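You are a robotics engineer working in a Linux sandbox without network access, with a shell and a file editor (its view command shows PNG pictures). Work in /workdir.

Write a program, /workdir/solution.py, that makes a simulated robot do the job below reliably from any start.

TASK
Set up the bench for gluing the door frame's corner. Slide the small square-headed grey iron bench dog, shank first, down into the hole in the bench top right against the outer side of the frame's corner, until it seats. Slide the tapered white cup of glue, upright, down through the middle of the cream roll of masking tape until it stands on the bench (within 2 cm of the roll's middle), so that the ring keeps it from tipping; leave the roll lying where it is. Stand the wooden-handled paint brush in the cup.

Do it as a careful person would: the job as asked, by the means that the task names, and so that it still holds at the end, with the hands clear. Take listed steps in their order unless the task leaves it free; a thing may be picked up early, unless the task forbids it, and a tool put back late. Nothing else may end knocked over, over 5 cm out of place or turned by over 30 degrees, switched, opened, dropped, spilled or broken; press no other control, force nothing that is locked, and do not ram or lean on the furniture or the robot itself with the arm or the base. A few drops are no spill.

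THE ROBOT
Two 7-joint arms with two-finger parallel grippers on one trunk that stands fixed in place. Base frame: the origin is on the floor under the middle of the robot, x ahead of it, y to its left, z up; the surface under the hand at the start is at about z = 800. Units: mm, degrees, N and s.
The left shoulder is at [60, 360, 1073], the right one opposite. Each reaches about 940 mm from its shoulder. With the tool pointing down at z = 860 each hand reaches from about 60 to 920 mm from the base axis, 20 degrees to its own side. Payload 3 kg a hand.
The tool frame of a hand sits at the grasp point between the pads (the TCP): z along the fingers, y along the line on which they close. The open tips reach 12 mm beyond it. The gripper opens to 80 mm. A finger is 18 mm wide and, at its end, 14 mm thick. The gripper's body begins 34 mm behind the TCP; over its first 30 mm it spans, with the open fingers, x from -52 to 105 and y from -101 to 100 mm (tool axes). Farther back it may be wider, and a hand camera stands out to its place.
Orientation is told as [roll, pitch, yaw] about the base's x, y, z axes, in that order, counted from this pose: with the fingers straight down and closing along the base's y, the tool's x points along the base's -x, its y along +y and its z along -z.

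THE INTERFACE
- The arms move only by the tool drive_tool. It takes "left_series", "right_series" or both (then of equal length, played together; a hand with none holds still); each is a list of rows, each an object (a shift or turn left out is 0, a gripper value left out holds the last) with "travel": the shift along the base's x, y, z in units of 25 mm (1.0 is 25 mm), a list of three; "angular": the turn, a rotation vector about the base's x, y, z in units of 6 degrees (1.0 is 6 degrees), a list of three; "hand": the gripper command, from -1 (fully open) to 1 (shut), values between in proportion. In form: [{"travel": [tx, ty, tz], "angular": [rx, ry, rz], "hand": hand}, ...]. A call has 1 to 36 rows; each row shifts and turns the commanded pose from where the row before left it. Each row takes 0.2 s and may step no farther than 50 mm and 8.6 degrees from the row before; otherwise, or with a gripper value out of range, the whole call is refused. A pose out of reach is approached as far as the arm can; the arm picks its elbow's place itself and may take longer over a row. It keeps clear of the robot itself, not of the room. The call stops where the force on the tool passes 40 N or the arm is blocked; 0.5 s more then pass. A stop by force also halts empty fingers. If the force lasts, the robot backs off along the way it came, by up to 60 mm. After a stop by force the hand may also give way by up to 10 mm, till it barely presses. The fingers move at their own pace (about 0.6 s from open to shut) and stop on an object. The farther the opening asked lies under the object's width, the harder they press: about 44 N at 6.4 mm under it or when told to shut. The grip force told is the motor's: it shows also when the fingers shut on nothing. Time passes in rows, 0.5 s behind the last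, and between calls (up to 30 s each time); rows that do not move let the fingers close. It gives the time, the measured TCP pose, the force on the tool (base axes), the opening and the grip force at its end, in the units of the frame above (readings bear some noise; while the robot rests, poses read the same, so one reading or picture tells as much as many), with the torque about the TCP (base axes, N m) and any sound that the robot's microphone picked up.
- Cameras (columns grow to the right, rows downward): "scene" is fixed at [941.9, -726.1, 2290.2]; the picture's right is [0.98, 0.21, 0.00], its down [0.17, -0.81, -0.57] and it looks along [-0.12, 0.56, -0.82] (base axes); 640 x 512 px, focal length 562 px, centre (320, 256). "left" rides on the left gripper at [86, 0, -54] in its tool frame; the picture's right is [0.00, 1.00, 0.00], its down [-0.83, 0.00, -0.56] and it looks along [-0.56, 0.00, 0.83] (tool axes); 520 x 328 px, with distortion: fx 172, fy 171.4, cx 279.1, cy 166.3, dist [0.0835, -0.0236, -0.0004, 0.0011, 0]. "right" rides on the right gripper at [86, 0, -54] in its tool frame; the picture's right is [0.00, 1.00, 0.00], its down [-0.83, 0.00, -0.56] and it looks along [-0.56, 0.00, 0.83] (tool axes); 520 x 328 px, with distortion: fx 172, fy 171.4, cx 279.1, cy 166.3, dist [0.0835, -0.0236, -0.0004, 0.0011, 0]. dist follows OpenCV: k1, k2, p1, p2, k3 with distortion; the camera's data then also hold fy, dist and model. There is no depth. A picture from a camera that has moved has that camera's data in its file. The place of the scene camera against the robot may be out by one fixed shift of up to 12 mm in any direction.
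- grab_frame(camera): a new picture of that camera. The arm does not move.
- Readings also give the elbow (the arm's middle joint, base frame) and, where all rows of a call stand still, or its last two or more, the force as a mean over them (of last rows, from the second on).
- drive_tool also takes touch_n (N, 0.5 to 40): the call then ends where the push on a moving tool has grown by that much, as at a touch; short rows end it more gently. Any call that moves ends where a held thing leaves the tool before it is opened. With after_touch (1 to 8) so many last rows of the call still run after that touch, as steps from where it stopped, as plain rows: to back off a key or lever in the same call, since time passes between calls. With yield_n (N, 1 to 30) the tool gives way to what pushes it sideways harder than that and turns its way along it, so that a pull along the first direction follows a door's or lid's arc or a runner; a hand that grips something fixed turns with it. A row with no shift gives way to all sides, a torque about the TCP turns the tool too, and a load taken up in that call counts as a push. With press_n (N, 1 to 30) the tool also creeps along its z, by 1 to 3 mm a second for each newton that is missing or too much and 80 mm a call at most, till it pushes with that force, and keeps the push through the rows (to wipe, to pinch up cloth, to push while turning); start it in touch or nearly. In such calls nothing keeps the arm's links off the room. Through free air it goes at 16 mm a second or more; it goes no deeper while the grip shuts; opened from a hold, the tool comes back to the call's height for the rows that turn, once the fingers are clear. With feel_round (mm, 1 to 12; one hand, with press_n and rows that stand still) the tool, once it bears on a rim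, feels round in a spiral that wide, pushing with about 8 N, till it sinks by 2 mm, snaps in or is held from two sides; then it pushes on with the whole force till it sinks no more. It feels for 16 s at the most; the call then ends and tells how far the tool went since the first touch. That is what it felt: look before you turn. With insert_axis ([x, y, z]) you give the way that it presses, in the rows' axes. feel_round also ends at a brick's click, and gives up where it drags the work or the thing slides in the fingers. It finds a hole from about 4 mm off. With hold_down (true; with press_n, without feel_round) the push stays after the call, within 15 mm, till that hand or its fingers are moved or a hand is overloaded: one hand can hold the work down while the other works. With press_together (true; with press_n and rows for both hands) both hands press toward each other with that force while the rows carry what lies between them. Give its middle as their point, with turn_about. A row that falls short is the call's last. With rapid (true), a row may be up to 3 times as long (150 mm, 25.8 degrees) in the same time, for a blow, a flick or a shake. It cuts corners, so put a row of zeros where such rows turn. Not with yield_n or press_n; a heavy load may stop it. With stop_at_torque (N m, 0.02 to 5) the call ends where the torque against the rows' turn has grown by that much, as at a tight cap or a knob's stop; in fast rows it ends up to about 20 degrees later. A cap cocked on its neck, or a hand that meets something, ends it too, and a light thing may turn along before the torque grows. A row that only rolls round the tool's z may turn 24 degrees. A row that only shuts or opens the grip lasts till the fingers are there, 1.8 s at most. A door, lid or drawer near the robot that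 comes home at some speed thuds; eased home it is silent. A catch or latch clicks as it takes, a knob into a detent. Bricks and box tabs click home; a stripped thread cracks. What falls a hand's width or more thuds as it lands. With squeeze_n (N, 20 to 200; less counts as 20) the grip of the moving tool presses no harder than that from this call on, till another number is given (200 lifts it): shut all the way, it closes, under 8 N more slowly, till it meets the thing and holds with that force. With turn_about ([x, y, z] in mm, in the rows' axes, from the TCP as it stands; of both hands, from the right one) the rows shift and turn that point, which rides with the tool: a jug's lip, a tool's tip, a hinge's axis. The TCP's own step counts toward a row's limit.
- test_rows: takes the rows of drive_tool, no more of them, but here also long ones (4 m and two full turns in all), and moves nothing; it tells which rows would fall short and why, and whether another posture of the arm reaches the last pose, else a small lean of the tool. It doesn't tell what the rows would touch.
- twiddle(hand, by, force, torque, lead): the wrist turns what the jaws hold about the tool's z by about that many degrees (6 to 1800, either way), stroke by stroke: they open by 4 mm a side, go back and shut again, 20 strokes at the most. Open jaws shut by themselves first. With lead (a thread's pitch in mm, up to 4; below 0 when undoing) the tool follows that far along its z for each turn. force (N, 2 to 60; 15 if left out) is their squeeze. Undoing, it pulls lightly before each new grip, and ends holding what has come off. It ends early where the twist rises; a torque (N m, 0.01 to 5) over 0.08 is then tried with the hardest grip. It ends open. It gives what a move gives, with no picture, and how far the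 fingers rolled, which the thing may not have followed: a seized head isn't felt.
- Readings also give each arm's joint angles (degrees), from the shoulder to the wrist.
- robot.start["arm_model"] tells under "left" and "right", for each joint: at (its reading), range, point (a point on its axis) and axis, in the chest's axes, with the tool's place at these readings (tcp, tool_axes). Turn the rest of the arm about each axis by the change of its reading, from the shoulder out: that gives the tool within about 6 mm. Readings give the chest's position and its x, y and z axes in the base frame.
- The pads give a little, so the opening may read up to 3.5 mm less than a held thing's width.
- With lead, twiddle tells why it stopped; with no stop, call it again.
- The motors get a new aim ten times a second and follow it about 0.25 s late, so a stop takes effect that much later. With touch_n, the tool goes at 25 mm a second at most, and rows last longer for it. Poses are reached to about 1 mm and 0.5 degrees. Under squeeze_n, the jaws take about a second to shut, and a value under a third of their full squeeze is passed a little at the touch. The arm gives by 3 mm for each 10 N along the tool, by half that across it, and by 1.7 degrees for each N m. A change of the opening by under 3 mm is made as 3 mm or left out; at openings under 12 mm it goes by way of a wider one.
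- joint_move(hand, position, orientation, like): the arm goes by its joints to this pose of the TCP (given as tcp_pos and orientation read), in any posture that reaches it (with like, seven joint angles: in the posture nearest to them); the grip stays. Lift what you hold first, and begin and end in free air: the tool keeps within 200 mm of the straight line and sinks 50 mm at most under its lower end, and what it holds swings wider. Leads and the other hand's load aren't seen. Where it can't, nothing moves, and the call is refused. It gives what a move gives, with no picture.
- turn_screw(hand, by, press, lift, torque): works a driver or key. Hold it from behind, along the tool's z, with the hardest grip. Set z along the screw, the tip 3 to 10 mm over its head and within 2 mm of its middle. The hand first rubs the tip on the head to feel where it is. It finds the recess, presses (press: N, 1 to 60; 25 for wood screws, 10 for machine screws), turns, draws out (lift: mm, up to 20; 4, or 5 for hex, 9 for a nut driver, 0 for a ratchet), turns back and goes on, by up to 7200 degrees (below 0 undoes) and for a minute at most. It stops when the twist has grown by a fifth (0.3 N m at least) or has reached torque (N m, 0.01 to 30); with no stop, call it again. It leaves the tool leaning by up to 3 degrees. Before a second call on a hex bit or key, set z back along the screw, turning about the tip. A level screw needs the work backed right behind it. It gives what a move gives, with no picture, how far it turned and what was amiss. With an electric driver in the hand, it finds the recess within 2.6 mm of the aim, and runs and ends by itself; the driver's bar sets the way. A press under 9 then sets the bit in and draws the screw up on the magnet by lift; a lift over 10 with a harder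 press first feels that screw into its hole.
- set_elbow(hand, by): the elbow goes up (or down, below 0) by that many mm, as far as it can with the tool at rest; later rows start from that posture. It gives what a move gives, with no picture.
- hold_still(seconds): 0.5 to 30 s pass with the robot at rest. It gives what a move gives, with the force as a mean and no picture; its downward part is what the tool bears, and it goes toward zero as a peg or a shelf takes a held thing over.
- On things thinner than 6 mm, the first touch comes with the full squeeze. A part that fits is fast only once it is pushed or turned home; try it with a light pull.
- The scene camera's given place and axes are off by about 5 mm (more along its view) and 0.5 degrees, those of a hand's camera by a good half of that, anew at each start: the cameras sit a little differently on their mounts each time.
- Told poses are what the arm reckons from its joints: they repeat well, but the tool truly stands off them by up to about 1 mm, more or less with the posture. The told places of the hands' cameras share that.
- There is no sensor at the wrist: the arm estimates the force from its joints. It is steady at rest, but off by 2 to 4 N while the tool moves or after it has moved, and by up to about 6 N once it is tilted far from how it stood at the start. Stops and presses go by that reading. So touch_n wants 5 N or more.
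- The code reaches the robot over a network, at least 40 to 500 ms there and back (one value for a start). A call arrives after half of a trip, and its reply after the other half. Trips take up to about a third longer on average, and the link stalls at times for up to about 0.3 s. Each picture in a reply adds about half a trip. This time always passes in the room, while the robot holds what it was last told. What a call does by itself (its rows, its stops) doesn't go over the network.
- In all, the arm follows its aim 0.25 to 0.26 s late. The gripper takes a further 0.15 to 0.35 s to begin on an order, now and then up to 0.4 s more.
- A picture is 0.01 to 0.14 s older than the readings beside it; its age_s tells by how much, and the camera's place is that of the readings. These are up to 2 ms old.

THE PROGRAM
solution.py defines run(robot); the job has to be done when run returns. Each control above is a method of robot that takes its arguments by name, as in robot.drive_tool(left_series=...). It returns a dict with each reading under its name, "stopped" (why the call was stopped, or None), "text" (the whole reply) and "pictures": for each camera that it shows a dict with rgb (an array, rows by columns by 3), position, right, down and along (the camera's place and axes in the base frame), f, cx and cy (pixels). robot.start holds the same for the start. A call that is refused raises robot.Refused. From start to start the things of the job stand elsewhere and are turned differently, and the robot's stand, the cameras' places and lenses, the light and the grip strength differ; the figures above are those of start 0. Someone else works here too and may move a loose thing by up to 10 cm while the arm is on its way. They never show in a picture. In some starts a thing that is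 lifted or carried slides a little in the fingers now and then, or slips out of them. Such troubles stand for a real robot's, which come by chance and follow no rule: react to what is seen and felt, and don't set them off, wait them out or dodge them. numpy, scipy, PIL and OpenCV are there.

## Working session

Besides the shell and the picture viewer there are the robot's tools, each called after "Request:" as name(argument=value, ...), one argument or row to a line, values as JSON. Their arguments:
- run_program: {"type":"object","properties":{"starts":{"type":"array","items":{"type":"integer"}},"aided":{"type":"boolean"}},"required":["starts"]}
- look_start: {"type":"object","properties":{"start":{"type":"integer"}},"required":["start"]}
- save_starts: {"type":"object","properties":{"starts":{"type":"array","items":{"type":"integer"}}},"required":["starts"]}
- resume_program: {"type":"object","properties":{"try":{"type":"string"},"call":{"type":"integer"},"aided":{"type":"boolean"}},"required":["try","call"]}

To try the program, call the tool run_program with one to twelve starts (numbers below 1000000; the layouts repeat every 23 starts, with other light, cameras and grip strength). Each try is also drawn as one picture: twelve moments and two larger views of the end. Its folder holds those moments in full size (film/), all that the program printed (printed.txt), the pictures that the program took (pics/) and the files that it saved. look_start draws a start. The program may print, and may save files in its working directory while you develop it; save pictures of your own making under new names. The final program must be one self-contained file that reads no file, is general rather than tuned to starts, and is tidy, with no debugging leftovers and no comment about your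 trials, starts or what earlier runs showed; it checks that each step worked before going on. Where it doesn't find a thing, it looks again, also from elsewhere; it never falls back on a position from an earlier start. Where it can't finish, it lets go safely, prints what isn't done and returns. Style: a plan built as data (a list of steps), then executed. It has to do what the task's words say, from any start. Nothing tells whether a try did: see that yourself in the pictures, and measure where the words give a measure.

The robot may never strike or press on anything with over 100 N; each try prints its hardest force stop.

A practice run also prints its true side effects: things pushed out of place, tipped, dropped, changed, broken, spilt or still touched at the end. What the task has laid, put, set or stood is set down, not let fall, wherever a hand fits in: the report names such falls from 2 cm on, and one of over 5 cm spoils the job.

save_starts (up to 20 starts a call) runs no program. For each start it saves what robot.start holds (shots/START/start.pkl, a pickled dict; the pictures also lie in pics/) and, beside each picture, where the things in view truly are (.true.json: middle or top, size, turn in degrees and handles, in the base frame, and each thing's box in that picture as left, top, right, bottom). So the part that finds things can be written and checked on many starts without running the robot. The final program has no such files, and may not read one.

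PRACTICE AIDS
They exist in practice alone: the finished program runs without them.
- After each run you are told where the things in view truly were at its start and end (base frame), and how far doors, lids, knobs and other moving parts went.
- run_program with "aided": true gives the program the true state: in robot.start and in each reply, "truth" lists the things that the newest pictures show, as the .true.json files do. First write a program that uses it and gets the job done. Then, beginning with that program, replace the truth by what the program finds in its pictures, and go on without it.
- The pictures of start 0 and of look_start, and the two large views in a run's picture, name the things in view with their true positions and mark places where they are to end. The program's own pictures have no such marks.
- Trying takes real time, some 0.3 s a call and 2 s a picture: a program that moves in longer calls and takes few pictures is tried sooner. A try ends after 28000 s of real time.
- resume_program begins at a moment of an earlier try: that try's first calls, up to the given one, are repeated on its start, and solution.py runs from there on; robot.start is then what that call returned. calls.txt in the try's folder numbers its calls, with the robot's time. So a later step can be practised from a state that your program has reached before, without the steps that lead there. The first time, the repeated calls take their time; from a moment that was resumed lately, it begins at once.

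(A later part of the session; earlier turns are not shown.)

```bash
cd /workdir/dev; ls -la . parts; cat build.sh mkexp.sh; wc -l parts/*; cat parts/00_head.py parts/10_vision.py
```

```text
.:
total 18396
drwxr-xr-x 4 agent agent    4096 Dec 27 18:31 .
drwxr-xr-x 7 agent agent    4096 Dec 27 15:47 ..
-rw-r--r-- 1 agent agent  157547 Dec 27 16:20 F.pkl
-rw-r--r-- 1 agent agent 1716039 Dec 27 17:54 a.png
-rw-r--r-- 1 agent agent 1044316 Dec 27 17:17 b.png
-rw-r--r-- 1 agent agent    1349 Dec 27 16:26 blue.py
-rwxr-xr-x 1 agent agent     226 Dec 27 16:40 build.sh
-rw-r--r-- 1 agent agent     485 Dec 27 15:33 cams.py
-rw-r--r-- 1 agent agent    2632 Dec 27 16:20 col.py
-rw-r--r-- 1 agent agent    3019 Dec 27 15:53 collect.py
-rw-r--r-- 1 agent agent    2035 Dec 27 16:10 dims.py
-rw-r--r-- 1 agent agent    2823 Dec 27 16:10 dims2.py
-rw-r--r-- 1 agent agent    1225 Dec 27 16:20 dims3.py
-rw-r--r-- 1 agent agent    2431 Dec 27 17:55 dims4.py
-rw-r--r-- 1 agent agent    1535 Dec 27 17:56 dims5.py
-rw-r--r-- 1 agent agent     446 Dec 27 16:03 ds.py
-rw-r--r-- 1 agent agent    4031 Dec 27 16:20 err.pkl
-rw-r--r-- 1 agent agent  369150 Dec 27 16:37 ev.pkl
-rw-r--r-- 1 agent agent    2506 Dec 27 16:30 ev.py
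-rw-r--r-- 1 agent agent    3073 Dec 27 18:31 exp_rel.py
-rw-r--r-- 1 agent agent    1928 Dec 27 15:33 geo.py
-rw-r--r-- 1 agent agent 2875057 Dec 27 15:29 h0.png
-rw-r--r-- 1 agent agent    4281 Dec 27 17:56 hooks.py
-rw-r--r-- 1 agent agent    1438 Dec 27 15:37 kin.py
-rw-r--r-- 1 agent agent     785 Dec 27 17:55 lib.py
-rw-r--r-- 1 agent agent     198 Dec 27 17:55 live.py
-rw-r--r-- 1 agent agent 3282714 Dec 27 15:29 m0.png
-rw-r--r-- 1 agent agent 3151247 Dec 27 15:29 m1.png
-rw-r--r-- 1 agent agent 3271263 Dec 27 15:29 m2.png
-rw-r--r-- 1 agent agent 2783434 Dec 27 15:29 m3.png
-rwxr-xr-x 1 agent agent     142 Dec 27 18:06 mkexp.sh
drwxr-xr-x 2 agent agent    4096 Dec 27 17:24 parts
drwxr-xr-x 2 agent agent    4096 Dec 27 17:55 parts_v1
-rw-r--r-- 1 agent agent    1631 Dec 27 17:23 plantest.py
-rw-r--r-- 1 agent agent     387 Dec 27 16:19 show.py
-rw-r--r-- 1 agent agent     529 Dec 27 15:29 summ.py
-rw-r--r-- 1 agent agent     397 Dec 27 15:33 t1.py
-rw-r--r-- 1 agent agent     757 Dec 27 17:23 t10.py
-rw-r--r-- 1 agent agent     516 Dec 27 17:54 t11.py
-rw-r--r-- 1 agent agent     443 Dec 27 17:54 t12.py
-rw-r--r-- 1 agent agent    1251 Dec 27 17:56 t13.py
-rw-r--r-- 1 agent agent     492 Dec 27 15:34 t2.py
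-rw-r--r-- 1 agent agent    1013 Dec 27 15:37 t3.py
-rw-r--r-- 1 agent agent     953 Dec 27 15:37 t4.py
-rw-r--r-- 1 agent agent     533 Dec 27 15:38 t5.py
-rw-r--r-- 1 agent agent     685 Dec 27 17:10 t6.py
-rw-r--r-- 1 agent agent     541 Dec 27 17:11 t7.py
-rw-r--r-- 1 agent agent     561 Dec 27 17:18 t8.py
-rw-r--r-- 1 agent agent    1493 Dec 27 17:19 t9.py
-rw-r--r-- 1 agent agent    1820 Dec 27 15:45 xlib.py

parts:
total 80
drwxr-xr-x 2 agent agent  4096 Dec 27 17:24 .
drwxr-xr-x 4 agent agent  4096 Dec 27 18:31 ..
-rw-r--r-- 1 agent agent  2420 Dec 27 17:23 00_head.py
-rw-r--r-- 1 agent agent 13257 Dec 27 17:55 10_vision.py
-rw-r--r-- 1 agent agent  7599 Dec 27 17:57 15_things.py
-rw-r--r-- 1 agent agent  8248 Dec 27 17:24 20_arm.py
-rw-r--r-- 1 agent agent  6994 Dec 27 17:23 25_plan.py
-rw-r--r-- 1 agent agent 20986 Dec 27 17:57 30_task.py
#!/bin/bash
cd /workdir/dev
if [ "$1" = final ]; then cat parts/*.py > ../solution.py; else cat parts/*.py hooks.py > ../solution.py; fi
python3 -c "import ast;ast.parse(open('../solution.py').read())" && wc -l ../solution.py
#!/bin/bash
cd /workdir/dev; (cat parts/00_head.py parts/10_vision.py parts/15_things.py parts/20_arm.py; echo "$2"; cat $1) > ../solution.py
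   94 parts/00_head.py
  289 parts/10_vision.py
  160 parts/15_things.py
  172 parts/20_arm.py
  150 parts/25_plan.py
  451 parts/30_task.py
 1316 total
"""Set up the bench for gluing: seat the bench dog, stand the cup in the tape roll, stand the brush in the cup.

Lengths are in mm and angles in degrees, in the robot's base frame unless said otherwise.
"""
from contextlib import suppress
from dataclasses import dataclass, replace
from typing import Callable

import cv2
import numpy as np
from scipy.optimize import least_squares
from scipy.spatial.transform import Rotation

BENCH = 800.0
WORK_AREA = ((170.0, 1050.0), (-750.0, 750.0))
X, Y, Z = np.eye(3)


class Setback(Exception):
    """A step did not work out; it may be tried afresh."""


class OutOfReach(Setback):
    """No posture of the arm reaches a pose."""


class Lost(Setback):
    """A thing was not found from any of the places to look from."""


# ---------------------------------------------------------------- geometry

def turn(vector):
    """The rotation matrix of a rotation vector."""
    return Rotation.from_rotvec(vector, degrees=True).as_matrix()


def turn_between(first, second):
    """The rotation vector that takes one orientation to another."""
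    return Rotation.from_matrix(second @ first.T).as_rotvec(degrees=True)


def norm(vector):
    return np.linalg.norm(vector, axis=-1)


def wrap(angle):
    return (angle + 180) % 360 - 180


def bearing(vector):
    return np.degrees(np.arctan2(vector[1], vector[0]))


def heading(angle):
    angle = np.radians(angle)
    return np.stack([np.cos(angle), np.sin(angle), 0 * angle], -1)


@dataclass
class Pose:
    p: np.ndarray
    R: np.ndarray

    def __matmul__(self, other):
        return Pose(self.p + self.R @ other.p, self.R @ other.R)

    def __call__(self, points):
        return np.asarray(points, float) @ self.R.T + self.p

    def inverse(self):
        return Pose(-self.R.T @ self.p, self.R.T)

    def shifted(self, by):
        return Pose(self.p + by, self.R)

    def at_height(self, z):
        return self.shifted((z - self.p[2]) * Z)

    def toward(self, other, share):
        return Pose(self.p + share * (other.p - self.p), turn(share * turn_between(self.R, other.R)) @ self.R)


def on_bench(x, y, yaw=0.0):
    return Pose(np.array([x, y, BENCH]), turn(yaw * Z))


TOOL_DOWN = np.diag([-1.0, 1.0, -1.0])


def pointing(yaw, lean=0.0):
    """A tool orientation: fingers down, the camera facing along yaw; a positive lean raises the camera."""
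    return turn(yaw * Z) @ turn(lean * Y) @ TOOL_DOWN


# ---------------------------------------------------------------- pictures

class View:
    """A picture of a hand's camera, with the fingers masked out."""

    def __init__(self, picture, mount_error, tool, opening):
        axes = np.array([picture["right"], picture["down"], picture["along"]]).T
        self.told = Pose(np.array(picture["position"], float), Rotation.from_matrix(axes).as_matrix())
        self.mount_error, self.tool = mount_error, tool
        self.focal = np.array([picture["f"], picture["fy"]])
        self.centre = np.array([picture["cx"], picture["cy"]]) - 0.5
        self.distortion = picture["dist"]
        self.colour = cv2.GaussianBlur(picture["rgb"].astype(np.float32), (0, 0), 0.7)
        self.clear = np.zeros(self.colour.shape[:2], np.float32)
        self.clear[3:-3, 3:-3] = 1
        for part in gripper_hulls(opening):
            cv2.fillConvexPoly(self.clear, cv2.convexHull(self.pixels(tool(part)).astype(np.int32)), 0)

    @property
    def camera(self):
        return self.told @ Pose(self.mount_error[:3], turn(self.mount_error[3:]))

    def pixels(self, points):
        x, y, z = np.moveaxis(self.camera.inverse()(points), -1, 0)
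        z = np.maximum(z, np.hypot(x, y) / 2 + 1e-6)
        x, y = x / z, y / z
        k1, k2, p1, p2, k3 = self.distortion
        r2 = x * x + y * y
        gain = 1 + r2 * (k1 + r2 * (k2 + r2 * k3))
        return np.stack([x * gain + 2 * p1 * x * y + p2 * (r2 + 2 * x * x),
                         y * gain + 2 * p2 * x * y + p1 * (r2 + 2 * y * y)], -1) * self.focal + self.centre

    def colours(self, points):
        return sample(self.colour, self.pixels(points)[None])[0] + 5

    def from_above(self, z, step):
        """The picture laid onto a level plane: the plane's points, their colours and which are in the clear."""
        span = 1.6 * (self.camera.p[2] - BENCH)
        xs, ys = (np.arange(max(low, at - span), min(high, at + span), step)
                  for at, (low, high) in zip(self.camera.p, WORK_AREA))
        points = np.stack(np.meshgrid(xs, ys, [z], indexing="ij"), -1)[:, :, 0]
        pixels = self.pixels(points)
        return points, sample(self.colour, pixels), sample(self.clear, pixels) > 0.99


def sample(image, pixels):
    return cv2.remap(image, pixels.astype(np.float32), None, cv2.INTER_LINEAR)


def warmth(colours):
    return np.log(colours[..., 0] / colours[..., 2])


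def lightness(colours):
    return np.log(colours.mean(-1))


def gripper_hulls(opening):
    """Convex bodies, in tool axes, that cover what the camera sees of the gripper."""
    def slab(x, near, far, z):
        return [(a, b, z) for a in (-x, x) for b in (near, far)]
    inner = opening / 2 - 2
    finger = [slab(12, inner, inner + 17, 14) + slab(12, inner, inner + 19, -8),
              slab(12, inner + 4, inner + 19, -8) + slab(17, inner + 6, inner + 44, -36)]
    return [np.array(part) * (1, side, 1) for part in finger for side in (-1, 1)] + \
           [np.array(slab(26, y, y + 30, -30) + slab(26, y, y + 30, -56)) for y in range(-105, 100, 30)]


# ---------------------------------------------------------------- finding things by their outlines

@dataclass
class Outline:
    """Points along edges of a thing, in its own frame, and the edge's direction at each."""
    points: np.ndarray
    along: np.ndarray

    def __add__(self, other):
        return Outline(np.r_[self.points, other.points], np.r_[self.along, other.along])

    def rounded(self, radius, eye):
        """Where the edge appears from the eye if it is rounded off. The outline has to run counterclockwise."""
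        sight = eye - self.points
        aside = np.cross(self.along, sight) * np.sign(sight[:, 2:])
        return Outline(self.points + radius * (aside / norm(aside)[:, None] - np.cross(self.along, Z)), self.along)


def polyline(corners, heights, spacing=2.5):
    corners = np.c_[corners, np.broadcast_to(heights, len(corners))]
    points, along = [], []
    for start, end in zip(corners, corners[1:]):
        count = max(round(norm(end - start) / spacing), 1)
        shares = (np.arange(count) + 0.5) / count
        for share in shares[1:-1] if count > 5 else shares:
            points.append(start + share * (end - start))
            along.append((end - start) / norm(end - start))
    return Outline(np.array(points), np.array(along))


def rectangle(x0, x1, width, height):
    return polyline([(x0, -width / 2), (x1, -width / 2), (x1, width / 2), (x0, width / 2), (x0, -width / 2)], height)


def square(side, height):
    return rectangle(-side / 2, side / 2, side, height)


def circle(radius, height, start=0, end=360):
    angles = np.arange(start, end, 7.5)
    return Outline(radius * heading(angles) + height * Z, heading(angles + 90))


@dataclass
class Block:
    """The room that a thing takes up, in its own frame: a rectangle grown by a radius, up to a height."""
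    low: tuple
    high: tuple
    radius: float
    top: float

    def sideways(self, points):
        """How far the points are from it, seen from above; below 0 inside."""
        outside = np.maximum(self.low - points[..., :2], points[..., :2] - self.high)
        return norm(np.maximum(outside, 0)) + np.minimum(outside.max(-1), 0) - self.radius

    def points(self):
        xs = np.linspace(self.low[0], self.high[0], 2 + int(self.high[0] - self.low[0]) // 40)
        core = np.array([(x, y, z) for x in xs for y in (self.low[1], self.high[1]) for z in (0, self.top)])
        return np.unique((core[:, None] + self.radius * heading(np.arange(0, 360, 30))).reshape(-1, 3), axis=0)


@dataclass(eq=False)
class Shape:
    """A thing as it rests on the bench. It is searched by its level outlines and measured by its silhouette."""
    name: str
    block: Block
    outlines: tuple = ()
    yaws: range = range(1)
    has_its_colours: Callable = None
    silhouette: Callable = None
    step: float = 2.0
    tolerance: float = 1.0

    def seen_from(self, eye):
        return [self.silhouette(eye)] if self.silhouette else self.outlines


@dataclass
class Sighting:
    shape: Shape
    pose: Pose
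    support: float = 1.0

    @property
    def yaw(self):
        return bearing(self.pose.R @ X)

    @property
    def middle(self):
        block = self.shape.block
        return self.pose(np.r_[np.add(block.low, block.high), block.top] / 2)

    def apart(self, other):
        return norm(self.middle[:2] - other.middle[:2])


def edge_field(colours, clear):
    """Per point the direction of the edge there, by its double angle; near length 1 where the edge is distinct."""
    tone = cv2.GaussianBlur(np.log(colours + 15), (0, 0), 0.6)
    dx, dy = np.gradient(tone, axis=(0, 1))
    field = np.stack([(dx * dx - dy * dy).mean(-1), (2 * dx * dy).mean(-1)], -1)
    field = cv2.GaussianBlur(field, (0, 0), 0.6)
    return field / (norm(field) + 0.03 ** 2)[..., None] * cv2.erode(clear.astype(np.float32), None)[..., None]


def candidates(view, shape, count):
    """The poses on the bench at which the shape's outlines best match the picture's edges."""
    radius = int(max(norm(outline.points[:, :2]).max() for outline in shape.outlines) / shape.step) + 2
    fields = []
    for outline in shape.outlines:
        points, colours, clear = view.from_above(BENCH + outline.points[0, 2], shape.step)
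        fields.append(np.pad(edge_field(colours, clear), ((radius, radius), (radius, radius), (0, 0))))
    rows, columns = clear.shape
    best, best_yaw = np.zeros((2, rows, columns), np.float32)
    for yaw in shape.yaws:
        score = np.zeros((rows, columns), np.float32)
        for outline, field in zip(shape.outlines, fields):
            cells = np.rint(outline.points @ turn(yaw * Z).T / shape.step).astype(int) + radius
            double = 2 * np.radians(bearing(outline.along.T) + yaw + 90)
            kernel = np.zeros((2 * radius + 1, 2 * radius + 1, 2), np.float32)
            np.add.at(kernel, (cells[:, 0], cells[:, 1]), np.c_[np.cos(double), np.sin(double)])
            score += cv2.matchTemplate(field, kernel, cv2.TM_CCORR) / len(cells) / len(fields)
        best_yaw[score > best] = yaw
        best = np.maximum(best, score)
    peaks = np.argwhere((best == cv2.dilate(best, np.ones((9, 9)))) & (best > 0.2))
    poses = (on_bench(*points[i, j, :2], best_yaw[i, j]) for i, j in sorted(peaks, key=lambda at: -best[tuple(at)])[:60])
    return [pose for pose in poses if shape.has_its_colours(view, pose)][:count]


class Edges:
    """The edges that a view shows across the points of an outline, within some pixels' reach.

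    seen tells which points are in the clear, good which of them have a distinct edge that runs the right way.
    """

    def __init__(self, view, outline, pose, reach):
        pixels = view.pixels(pose(outline.points))
        along = view.pixels(pose(outline.points + outline.along)) - pixels
        along /= norm(along)[:, None] + 1e-9
        across = along[:, ::-1] * (1, -1)
        offsets = np.arange(-reach - 1, reach + 1.1, 0.5)
        line = pixels[:, None] + offsets[:, None] * across[:, None]
        left, middle, right = (sample(view.colour, line + side * along[:, None]) for side in (-1, 0, 1))
        profile = (left + middle + right) / 3
        slope = norm(profile[:, 2:] - profile[:, :-2])
        crest = (slope[:, 1:-1] >= slope[:, :-2]) & (slope[:, 1:-1] > slope[:, 2:])
        peak = 1 + np.argmax(crest * np.sqrt(slope[:, 1:-1]) * np.exp(-(offsets[2:-2] / reach) ** 2), 1)
        every = np.arange(len(peak))
        before, at, after = (slope[every, peak + k] for k in (-1, 0, 1))
        offset = offsets[peak + 1] + 0.25 * np.clip((before - after) / (before - 2 * at + after - 1e-6), -1, 1)
        distinct = (at > 2.0 + 0.025 * norm(profile[every, peak + 1])) & (at > norm(right - left)[every, peak + 1])
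        self.seen = sample(view.clear, line).min(1) > 0.99
        self.good = good = self.seen & distinct & crest[every, peak - 1]
        self.view, self.points, self.across = view, outline.points[good], across[good]
        self.found = pixels[good] + offset[good, None] * self.across

    def misses(self, pose):
        return np.sum((self.view.pixels(pose(self.points)) - self.found) * self.across, 1)

    def hits(self, pose, tolerance):
        slack = np.maximum(0.8, tolerance * self.view.focal[0] / norm(pose(self.points) - self.view.camera.p))
        return np.sum(np.abs(self.misses(pose)) < slack)

    def chances(self):
        return max(self.seen.sum(), 0.6 * len(self.seen))


def fit(views, shape, place, spread, reaches=(5, 3, 2)):
    """Adjust some values until the outlines lie on the edges in all views.

    place(values) gives the thing's pose; spread tells how far each value is likely to be from 0.
    Returns the values and the share of the outlines that an edge supports.
    """
    def residuals(values):
        pose = place(values)
        miss = np.concatenate([edges.misses(pose) for row in table for edges in row])
        return np.r_[miss / np.hypot(1, miss / (reach / 4)) ** 0.8, values / spread]

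    values = np.zeros(len(spread))
    for reach in reaches:
        pose = place(values)
        table = [[Edges(view, outline, pose, reach) for outline in shape.seen_from(pose.inverse()(view.camera.p))]
                 for view in views]
        values = least_squares(residuals, values, x_scale=spread, method="lm", ftol=1e-4).x
    pose = place(values)
    return values, np.mean([sum(edges.hits(pose, shape.tolerance) for edges in column)
                            / sum(edges.chances() for edges in column) for column in zip(*table)])


def slid(pose, values):
    """The pose, moved in the bench's plane by (x, y, yaw)."""
    return Pose(pose.p + (values[0], values[1], 0), turn(values[2] * Z) @ pose.R)


def refine(views, shape, guess, reaches=(5, 3, 2)):
    spread = np.array([10, 10, 10 if len(shape.yaws) > 1 else 0.01])
    values, support = fit(views, shape, lambda values: slid(guess, values), spread, reaches)
    return Sighting(shape, slid(guess, values), support)


def sightings(view, shapes, least=0.5):
    """All that the picture shows of these shapes, the best supported first."""
    found = [refine([view], shape, guess) for shape in shapes for guess in candidates(view, shape, 3)]
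    return sorted((one for one in found if one.support >= least), key=lambda one: -one.support)


def blue_thing(view):
    """The bluest thing that stands below the camera, as something to keep clear of; None if there is none."""
    points, colours, clear = view.from_above(BENCH + 50, 2.0)
    blueness = np.median(warmth(colours[clear] + 10)) - warmth(colours + 10)
    blue = clear & (blueness > 0.27) & (colours[..., 2] > 45) & (norm(points[..., :2] - view.camera.p[:2]) < 330)
    count, labels = cv2.connectedComponents(cv2.dilate(blue.astype(np.uint8), np.ones((15, 15))))
    blobs = [blue & (labels == label) for label in range(1, count)]
    blobs = [blob for blob in blobs if np.sum(blueness[blob] > 0.5) > 40]
    if not blobs:
        return None
    middle, size, yaw = cv2.minAreaRect(points[max(blobs, key=np.sum)][:, :2].astype(np.float32))
    half = np.array(size) / 2
    return Sighting(Shape("tape measure", Block(-half, half, 0, 70)), on_bench(*middle, yaw))
```

```bash
cd /workdir/dev; cat parts/15_things.py parts/20_arm.py
```

```text
# ---------------------------------------------------------------- the things on the bench

def patch(x, y, z, length, width):
    """Some points on a level surface of a thing."""
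    return np.array([(x + a * length / 2, y + b * width / 2, z) for a in (-1, 0, 1) for b in (-1, 0, 1)])


def colour_at(view, points):
    return np.median(view.colours(points), 0)


def lighter(view, points, than):
    return lightness(colour_at(view, points)) - lightness(colour_at(view, than))


def against_bench(view, points):
    """How much lighter the points are than most of the picture."""
    return lightness(colour_at(view, points)) - np.log(np.median(view.colour[:200:4, ::4]) + 5)


def is_frame(view, pose):
    brink, side = (pose(patch(FRAME_NEAR + x, 0, FRAME_TOP, 3, 140)) for x in (7, -6))
    return lighter(view, brink, side) > 0.15 and lighter(view, brink, pose(patch(60, 0, FRAME_TOP, 20, 140))) > -0.2


def is_iron(face, surround):
    def test(view, pose):
        colours = view.colours(pose(face))
        light = lightness(colours)
        return (light.std() < 0.09 and warmth(colours.mean(0)) < 0.42 and 55 < colours.mean() < 200
                and light.mean() > np.percentile(lightness(view.colours(pose(surround.points))), 20) + 0.15)
    return test


def is_white_cup(view, pose):
    """White below the rim, and as white farther down wherever the outer wall hides the glue."""
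    wall, glue, eye = pose(circle(36, 62).points), circle(20, 32).points, pose.inverse()(view.camera.p)
    hidden = glue[norm((glue + (eye - glue) * (75 - 32) / (eye[2] - 32))[:, :2]) > 42]
    return (warmth(colour_at(view, wall)) < 0.36 and against_bench(view, wall) > 0.12
            and (len(hidden) < 12 or lighter(view, pose(hidden), wall) > -0.3))


def is_dark_pot(view, pose):
    return against_bench(view, pose(circle(25, 60).points)) < -0.3


def is_cream_roll(view, pose):
    return lighter(view, pose(circle(49, 25).points), pose(circle(72, 25).points)) > 0.25


def is_wooden_handle(view, pose):
    handle = pose(np.r_[patch(-35, 0, 14, 40, 12), patch(35, 0, 14, 24, 16)])
    return (min(lighter(view, handle, pose(patch(-10, y, 11, 70, 6))) for y in (-27, 27)) > 0.05
            and lighter(view, handle, pose(patch(120, 0, 12, 24, 24))) > 0.4)


def round_block(radius, top):
    return Block((0, 0), (0, 0), radius, top)


# The frame's corner has its origin in the dog hole, with x toward the frame.
FRAME_NEAR, FRAME_FAR, FRAME_END, FRAME_TOP = 16.0, 152.0, 88.0, 44.0
CORNER = Shape("frame", Block((FRAME_NEAR, -900), (700, FRAME_END), 0, FRAME_TOP),
               (polyline([(FRAME_NEAR, -200), (FRAME_NEAR, FRAME_END)], FRAME_TOP, 5),
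                polyline([(FRAME_NEAR, FRAME_END), (FRAME_FAR, FRAME_END)], FRAME_TOP, 5), square(21.5, 0)),
               range(-8, 9, 2), is_frame)

SHANK = 40.0
DOG = Shape("bench dog", Block((-14, -14), (14, 14), 0, 75), (square(27.7, 74.7),),
            range(-45, 45, 6), is_iron(patch(0, 0, 75, 16, 16), square(38, 75)), step=1.5)
LYING_DOG = Shape("bench dog", Block((-17.5, -14), (57.5, 14), 0, 28),
                  (rectangle(-17.5, 17.2, 27.7, 27.5), rectangle(17.5, 57.5, 19.2, 23.3)),
                  range(0, 360, 8), is_iron(patch(0, 0, 28, 20, 16), rectangle(-24, 64, 40, 28)))
UPTURNED_DOG = Shape("bench dog", DOG.block, (square(19.2, 74.7), square(27.7, 34.7)),
                     range(-45, 45, 6), is_iron(patch(0, 0, 75, 10, 10), square(27, 75)), step=1.5)

CUP_FLOOR = 7.0
CUP_BASE, CUP_RIM, CUP_HEIGHT = 30.3, 38.9, 76.2


def cup_silhouette(eye):
    def radius(z):
        return CUP_BASE + (CUP_RIM - CUP_BASE) * z / CUP_HEIGHT

    half = np.degrees(np.arccos(min(radius(eye[2]) / norm(eye[:2]), 1)))
    ends = bearing(eye) - half, bearing(eye) + half
    outline = circle(CUP_RIM, CUP_HEIGHT, *(ends if eye[2] < CUP_HEIGHT else ()))
    if half > 40:
        outline += circle(CUP_BASE, 0, *ends)
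        for end in ends:
            outline += polyline([radius(z) * heading(end)[:2] for z in (0, 70)], (0, 70), 6)
    return outline


CUP = Shape("cup", round_block(39, 75), (circle(CUP_RIM, CUP_HEIGHT),), has_its_colours=is_white_cup,
            silhouette=cup_silhouette, tolerance=1.6)
ROLL = Shape("tape roll", round_block(56, 25), (circle(55.9, 25), circle(37.7, 25)), has_its_colours=is_cream_roll)
POT = Shape("water pot", round_block(40, 95), (circle(34.5, 95),), has_its_colours=is_dark_pot, tolerance=2.0)

# The brush has its origin under the handle's waist, with x toward the bristles.
BRUSH_SIDE = np.array([(-76.3, 0), (-72, 9.8), (-65, 13.3), (-58, 14.5), (-48, 15.5), (-39, 15.5), (-28, 14.4), (-13, 12),
                       (-1, 10.4), (8, 10.1), (17, 12.1), (27, 16.9), (39, 21.5), (54, 24.2), (92, 23.7)])
BRUSH_EDGE = np.r_[BRUSH_SIDE[::-1], BRUSH_SIDE[1:] * (1, -1)]
BRUSH_TOP = polyline(BRUSH_EDGE, np.interp(BRUSH_EDGE[:, 0], (39, 54), (9.8, 11.7)), 4)
BRUSH_HANDLE = polyline(BRUSH_EDGE[1:-1], 8.5, 4)
FERRULE_ENDS = polyline([(54, -19), (54, 19)], 17.5, 3) + polyline([(91.3, -19), (91.3, 19)], 17.5, 3)
BRUSH_TIP = np.array([146.0, 0.0, 8.5])
BRUSH_LEAN = 21.0
BRUSH = Shape("brush", Block((-76, -25), (146, 25), 0, 17), (polyline(BRUSH_EDGE, 11, 4),), range(0, 360, 4),
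              is_wooden_handle, lambda eye: BRUSH_TOP.rounded(5.5, eye) + FERRULE_ENDS, step=3.0)

SEATED_DOG = replace(DOG, block=replace(DOG.block, top=75 - SHANK), outlines=(square(27.7, 74.7 - SHANK),))
CUP_IN_ROLL = replace(CUP, silhouette=None)
ROLL_ROUND_CUP = replace(ROLL, outlines=ROLL.outlines[:1])
STANDING_BRUSH = Shape("brush", round_block(75, 230), silhouette=lambda eye: BRUSH_HANDLE.rounded(7, eye), tolerance=1.5)

SHAPES = {"tape roll": (ROLL,), "cup": (CUP,), "water pot": (POT,), "brush": (BRUSH,),
          "bench dog": (DOG, LYING_DOG, UPTURNED_DOG)}


@dataclass(eq=False)
class Grip:
    """A way to hold a thing: the tool in the thing's frame, the jaws' opening before they shut and after."""
    tool: Pose
    opening: float
    width: float
    cost: float = 0.0


def grip_from_above(x, z, yaw, lean, width, cost=0.0):
    return Grip(Pose(np.array([x, 0.0, z]), pointing(yaw, lean)), min(width + 26, 80), width, cost)


def pinch_of_wall(side, lean):
    at = np.array([0, 35.5 * side, 60 + (lean / 20) ** 2])
    return Grip(Pose(at, turn(-8 * side * X) @ pointing(0, lean)), 30, 4, abs(lean) / 60)


# The grips by which a thing can be put where it belongs, or tipped over on the way there.
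GRIPS = {
    DOG: [grip_from_above(0, 66, 0, lean, 28, abs(lean - 12) / 60) for lean in (12, 0)],
    LYING_DOG: [grip_from_above(0, 17, 180, 45, 28), grip_from_above(0, 17, 0, -15, 28, 0.3)],
    UPTURNED_DOG: [grip_from_above(-3, 52, 0, -45, 19), grip_from_above(-3, 52, 180, 75, 19, 0.3)],
    CUP: [pinch_of_wall(side, lean) for side in (1, -1) for lean in (0, 20, -20, -35)],
    BRUSH: [grip_from_above(0, 15, 180, 15, 23), grip_from_above(0, 14.5, 180, 5, 23, 0.1),
            grip_from_above(0, 14.5, 0, -10, 23, 0.3)],
}
# Further grips, good only for shifting a thing to a freer spot.
SHIFTING_GRIPS = {
    LYING_DOG: [grip_from_above(x, z, yaw, 0, width, x / 100)
                for x, z, width in ((5, 20, 28), (30, 18, 19)) for yaw in (0, 180)]
    + [grip_from_above(20, 17, yaw, 0, 75, 0.8) for yaw in (90, -90)],
    UPTURNED_DOG: [grip_from_above(0, 66, 0, 0, 19)],
    BRUSH: [grip_from_above(x, 14.5, yaw, 0, width, 0.3) for x, width in ((-38, 30), (75, 50)) for yaw in (0, 180)],
}
# The turns about the vertical after which a thing looks the same.
SYMMETRY = {DOG: range(0, 360, 90), UPTURNED_DOG: range(0, 360, 90), CUP: range(0, 360, 30)}


# ---------------------------------------------------------------- arms

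def hand_points(opening):
    """Points on the outside of the fingers, the gripper, its camera and the wrist, in tool axes."""
    def box(xs, ys, zs):
        return [(x, side * y, z) for x in xs for y in ys for z in zs for side in (-1, 1)]
    jaw = opening / 2
    return np.array(box((-9, 9), (jaw, jaw + 14), (12, -5)) + box((-9, 9), (jaw + 26,), (-28,))
                    + box((-22, 22), (12, 42, 72, 102), (-34,)) + box((-52, 78, 108), (15,), (-50, -85))
                    + box((-45, 45), (15, 45), (-110, -180, -260)))


def raised(pose, level):
    """The tool pose, raised as far as it takes to have all of the hand above a level."""
    return pose.shifted(max(level - pose(hand_points(80))[:, 2].min(), 0) * Z)


class Joints:
    """An arm's kinematics, for choosing postures that are well inside the joints' ranges."""

    EASY = np.array([0.0, 0.0, 0.0, 120.0, 0.0, 60.0, -45.0])
    PULL = np.array([0.5, 0.15, 0.5, 0.05, 0.15, 0.05, 0.03])

    def __init__(self, start, side):
        model = start["arm_model"][side]
        chest = Pose(np.array(start["chest position"]), np.array(start["chest axes"]).T)
        self.zero = np.array(model["at"])
        self.low, self.high = np.array(model["range"]).T
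        self.points = chest(model["point"])
        self.axes = np.array(model["axis"]) @ chest.R.T
        self.axes /= norm(self.axes)[:, None]
        self.tool = chest @ Pose(np.array(model["tcp"]), np.array(model["tool_axes"]).T)
        self.postures = {}

    def forward(self, angles):
        link = Pose(np.zeros(3), np.eye(3))
        points, axes = [], []
        for R, point, axis in zip(turn(self.axes * (angles - self.zero)[:, None]), self.points, self.axes):
            points.append(link(point))
            axes.append(link.R @ axis)
            link = link @ Pose(point - R @ point, R)
        return link @ self.tool, np.array(points), np.array(axes)

    def solve(self, goal, angles):
        """Joint angles near the given ones that put the tool at the goal, or None."""
        low, high = self.low + 6, self.high - 6
        for round_ in range(40):
            tool, points, axes = self.forward(angles)
            error = np.r_[(goal.p - tool.p) / 300, np.radians(turn_between(tool.R, goal.R))]
            if round_ >= 12 and norm(error) < 0.003:
                return angles if points[3, 2] > BENCH + 240 else None
            jacobian = np.r_[np.cross(axes, tool.p - points).T / 300, axes.T]
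            freedom = np.clip(np.minimum(angles - low, high - angles) / 15, 0.02, 1)
            inverse = (jacobian * freedom).T @ np.linalg.inv((jacobian * freedom) @ jacobian.T + 1e-3 * np.eye(6))
            step = inverse @ error
            if round_ < 12:
                step += (np.eye(7) - inverse @ jacobian) @ (self.PULL * np.radians(self.EASY - angles))
            angles = np.clip(angles + np.degrees(step) * min(1, 0.5 / np.abs(step).max()), low, high)
        return None

    def strain(self, angles):
        """0 for an easy posture; more near a joint's end, with the arm stretched or the wrist straight."""
        if angles is None:
            return np.inf
        room = np.r_[np.minimum(angles - self.low, self.high - angles), angles[3] - 30, angles[5] + 10]
        return np.sum(np.maximum(1 - room / 25, 0) ** 2) + ((angles[0] - angles[2]) / 200) ** 2

    def strain_along(self, poses, angles):
        worst = 0.0
        for pose in poses:
            before, angles = angles, self.solve(pose, angles)
            if angles is None or np.abs(angles - before).max() > 70:
                return np.inf
            worst = max(worst, self.strain(angles))
        return worst

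    def posture(self, goal):
        """The easiest joint angles for a tool pose, or None."""
        key = tuple(np.r_[goal.p, 100 * goal.R.ravel()].round())
        if key not in self.postures:
            found = [self.solve(goal, np.r_[self.EASY[:6], roll]) for roll in (-45.0, -160.0, 70.0)]
            self.postures[key] = min(found, key=self.strain)
        return self.postures[key]


class Arm:
    """One arm with its gripper and camera. Both arms share the dict of the newest readings."""

    def __init__(self, robot, side, readings):
        self.robot, self.side, self.readings = robot, side, readings
        self.joints = Joints(robot.start, side)
        self.mount_error = np.zeros(6)
        picture = robot.start["pictures"][side]
        self.mount = self.pose.inverse() @ View(picture, self.mount_error, self.pose, self.opening).camera

    def read(self, name):
        return np.array(self.readings[f"{self.side}_{name}"], float)

    @property
    def pose(self):
        return Pose(self.read("tcp_pos"),
                    Rotation.from_euler("xyz", self.read("orientation"), degrees=True).as_matrix() @ TOOL_DOWN)

    @property
    def opening(self):
        return float(self.read("grip_width"))

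    def drive(self, rows, **options):
        """Play rows; tell why they were stopped, if they were."""
        for first in range(0, len(rows), 36):
            self.readings.update(self.robot.drive_tool(**{f"{self.side}_series": rows[first:first + 36]}, **options))
            if self.readings["stopped"]:
                break
        return self.readings["stopped"]

    def rows(self, poses, speed, spin):
        rows, last = [], self.pose
        for pose in poses:
            shift, rotation = pose.p - last.p, turn_between(last.R, pose.R)
            count = int(np.ceil(max(norm(shift) / speed, norm(rotation) / spin, 0.01) / 0.2))
            rows += [{"travel": (shift / count / 25).tolist(), "angular": (rotation / count / 6).tolist()}] * count
            last = pose
        return rows

    def move(self, *poses, speed=150, spin=40, opening=None):
        """Go through the poses on straight lines, in free air."""
        rows = self.rows(poses, speed, spin)
        if opening is not None:
            rows[0] = dict(rows[0], hand=1 - opening / 40)
        stopped = self.drive(rows)
        if stopped:
            raise Setback(f"the {self.side} hand was {stopped}")
        if norm(self.pose.p - poses[-1].p) > 6 or norm(turn_between(self.pose.R, poses[-1].R)) > 4:
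            raise Setback(f"the {self.side} hand fell short of its goal")

    def feel(self, pose, speed=20, force=6):
        """Go toward the pose until something is touched; tell whether it was."""
        return bool(self.drive(self.rows([pose], speed, 10), touch_n=force))

    def grip(self, opening):
        self.drive([{"hand": 1 - opening / 40}])

    def rise(self, level):
        if raised(self.pose, level).p[2] > self.pose.p[2] + 3:
            self.move(raised(self.pose, level))

    def within_easy_reach(self, pose):
        outward = (pose.p - self.joints.points[1]) * (1, 1, 0)
        return pose.shifted(-outward * max(1 - 650 / norm(outward), 0))

    def travel(self, goal, angles, level):
        """Take the empty hand to the goal, into the posture given, by a way that is all above the level."""
        self.rise(level)
        if np.abs(angles - self.read("joint angles")).max() < 35:
            self.move(raised(goal, level), goal)
            return
        start, end = (self.within_easy_reach(raised(pose, level + 90)) for pose in (self.pose, goal))
        self.move(start)
        orientation = Rotation.from_matrix(end.R @ TOOL_DOWN).as_euler("xyz", degrees=True)
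        self.readings.update(self.robot.joint_move(hand=self.side, position=end.p.tolist(),
                                                   orientation=orientation.tolist(), like=angles.tolist()))
        self.move(raised(goal, level), goal)

    def viewpoint(self, target, yaw, lean, distance):
        """The tool pose from which the camera has the target in its open view."""
        camera = Pose(np.zeros(3), pointing(yaw, lean)) @ self.mount
        return Pose(target - camera(distance * np.array([0, -0.14, 0.99])), pointing(yaw, lean))

    def look(self):
        self.readings.update(self.robot.hold_still(seconds=0.5))
        picture = self.robot.grab_frame(camera=self.side)["pictures"][self.side]
        return View(picture, self.mount_error, self.pose, self.opening)
```

```bash
cd /workdir/dev; cat parts/25_plan.py
```

```text
# ---------------------------------------------------------------- room on the bench, and ways across it

@dataclass(eq=False)
class Target:
    """Where a thing is to go: its foot (in its own frame) onto a point, after it is tipped about its y axis."""
    point: np.ndarray
    foot: np.ndarray = (0, 0, 0)
    tip: float = 0.0
    square_with: float = None
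    approach: np.ndarray = (0, 0, 0)
    cost: float = 0.0

    def swings(self, yaw):
        """The turns about the vertical that may be made on the way."""
        if self.square_with is None:
            return range(-240, 241, 30) if self.tip else range(-120, 121, 30)
        return wrap(4 * (self.square_with - yaw)) / 4 + np.arange(-180, 181, 90)


@dataclass(eq=False)
class Transfer:
    """One way to take a thing from where it is to a target."""
    thing: Sighting
    grip: Grip
    target: Target
    swing: float
    arm: Arm = None
    angles: np.ndarray = None

    @property
    def pick(self):
        return self.thing.pose @ self.grip.tool

    def turned(self, share):
        """The thing's orientation after a share of the way."""
        return turn(share * self.swing * Z) @ self.thing.pose.R @ turn(share * self.target.tip * Y)

    @property
    def goal(self):
        return Pose(self.target.point - self.turned(1) @ self.target.foot, self.turned(1))

    @property
    def place(self):
        return self.goal @ self.grip.tool


@dataclass
class Holding:
    """The transfer under way, and the route by which the thing was carried."""
    transfer: Transfer
    trail: list


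class Bench:
    """What has been seen on the bench, by name."""

    CLEARANCE = 28.0

    def __init__(self):
        self.things = {}

    def note(self, sighting):
        self.things[sighting.shape.name] = sighting
        return sighting

    def around(self, points, but=None):
        """For each thing: how far the points are from it sideways, and the height of its top."""
        return [(thing.shape.block.sideways(thing.pose.inverse()(points)), BENCH + thing.shape.block.top)
                for name, thing in self.things.items() if name != but]

    def gap(self, points, but=None):
        return min((np.maximum(side, points[..., 2] - top).min() for side, top in self.around(points, but)),
                   default=np.inf)

    def crowding(self, points, but):
        """The cost of having these points so near other things."""
        gap = self.gap(points, but)
        return np.inf if gap < -3 else max(1 - gap / 25, 0) ** 2

    def is_near(self, name, other):
        return {name, other} <= set(self.things) and norm((self.things[name].pose.p - self.things[other].pose.p)) < 70

    def safe_level(self):
        """A height that is well above everything."""
        return BENCH + 25 + max([POT.block.top] + [thing.shape.block.top for thing in self.things.values()])

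    def route(self, transfer):
        """The tool's poses from over the pick to over the place: round other things, else over them."""
        grip, name = transfer.grip, transfer.thing.shape.name
        load = grip.tool.inverse()(transfer.thing.shape.block.points())
        points = np.r_[load, hand_points(grip.width)]
        start, end = transfer.pick.p * (1, 1, 0), (transfer.place.p + transfer.target.approach) * (1, 1, 0)
        shares = np.linspace(0, 1, 15)
        orientations = np.array([transfer.turned(min(share / 0.72, 1)) @ grip.tool.R for share in shares])
        aside = heading(bearing(end - start) + 90) * np.sin(np.pi * shares)[:, None]
        routes = []
        for bow in (0, 40, -40, 80, -80, 140, -140):
            track = start + shares[:, None] * (end - start) + bow * aside
            cloud = track[:, None] + points @ orientations.transpose(0, 2, 1)
            floor, nearness = np.full(cloud.shape[:2], BENCH), 0
            for side, top in self.around(cloud, name):
                floor = np.maximum(floor, top * (side < min(12, side[0, :len(load)].min() - 2)))
                nearness += np.maximum(60 - side[:, :len(load)].min(1), 0).mean()
            heights = (floor - cloud[..., 2]).max(1) + self.CLEARANCE
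            heights = np.maximum(heights, np.r_[heights[1:], 0])
            heights = np.minimum(np.maximum.accumulate(heights), np.maximum.accumulate(heights[::-1])[::-1])
            cost = norm(np.diff(track, axis=0)).sum() + 4 * heights.mean() + 3 * nearness
            routes.append((cost, [Pose(p + z * Z, R) for p, z, R in zip(track, heights, orientations)]))
        return min(routes, key=lambda route: route[0])[1]

    def transfers(self, thing, grips, targets):
        """The transfers for which the hand has room at both ends, with their costs, the cheapest first."""
        options = []
        for yaw in SYMMETRY.get(thing.shape, [0]):
            alike = replace(thing, pose=slid(thing.pose, (0, 0, yaw)))
            for grip in grips:
                hand = hand_points(grip.opening)
                at_pick = grip.cost + self.crowding((alike.pose @ grip.tool)(hand), thing.shape.name)
                for target in targets if at_pick < np.inf else ():
                    for swing in target.swings(alike.yaw):
                        transfer = Transfer(alike, grip, target, swing)
                        at_place = target.cost + self.crowding(transfer.place(hand), thing.shape.name)
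                        options.append((at_pick + at_place + abs(swing) / 500, transfer))
        return sorted((option for option in options if option[0] < np.inf), key=lambda option: option[0])

    def best_transfer(self, thing, grips, targets, arms):
        """The transfer with most room and least strain for one of the arms, or None."""
        best, lowest = None, 2.0
        for cost, transfer in self.transfers(thing, grips, targets):
            for rank, arm in enumerate(arms):
                joints, total = arm.joints, cost + 0.3 * rank
                if total > lowest - 0.1 or total + joints.strain(joints.posture(transfer.place)) > lowest:
                    continue
                angles = joints.posture(transfer.pick)
                total += joints.strain(angles)
                if total < lowest:
                    total += joints.strain_along(self.route(transfer) + [transfer.place], angles)
                if total < lowest:
                    best, lowest = replace(transfer, arm=arm, angles=angles), total
        return best

    def free_spots(self, thing, foot, tip, least):
        """Targets in the open middle of the bench, at least so far from the thing."""
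        hole = self.things["frame"].pose.p
        spots = [np.array([x, hole[1] + y, BENCH]) for x in (440, 490) for y in range(-270, 420, 45)]
        targets = [Target(spot, foot, tip, cost=norm(spot - thing.pose.p) / 600
                          + max(1 - self.gap(spot[None], thing.shape.name) / 150, 0) * 3)
                   for spot in spots if norm(spot - thing.pose.p) >= least]
        return sorted(targets, key=lambda target: target.cost)[:4]
```

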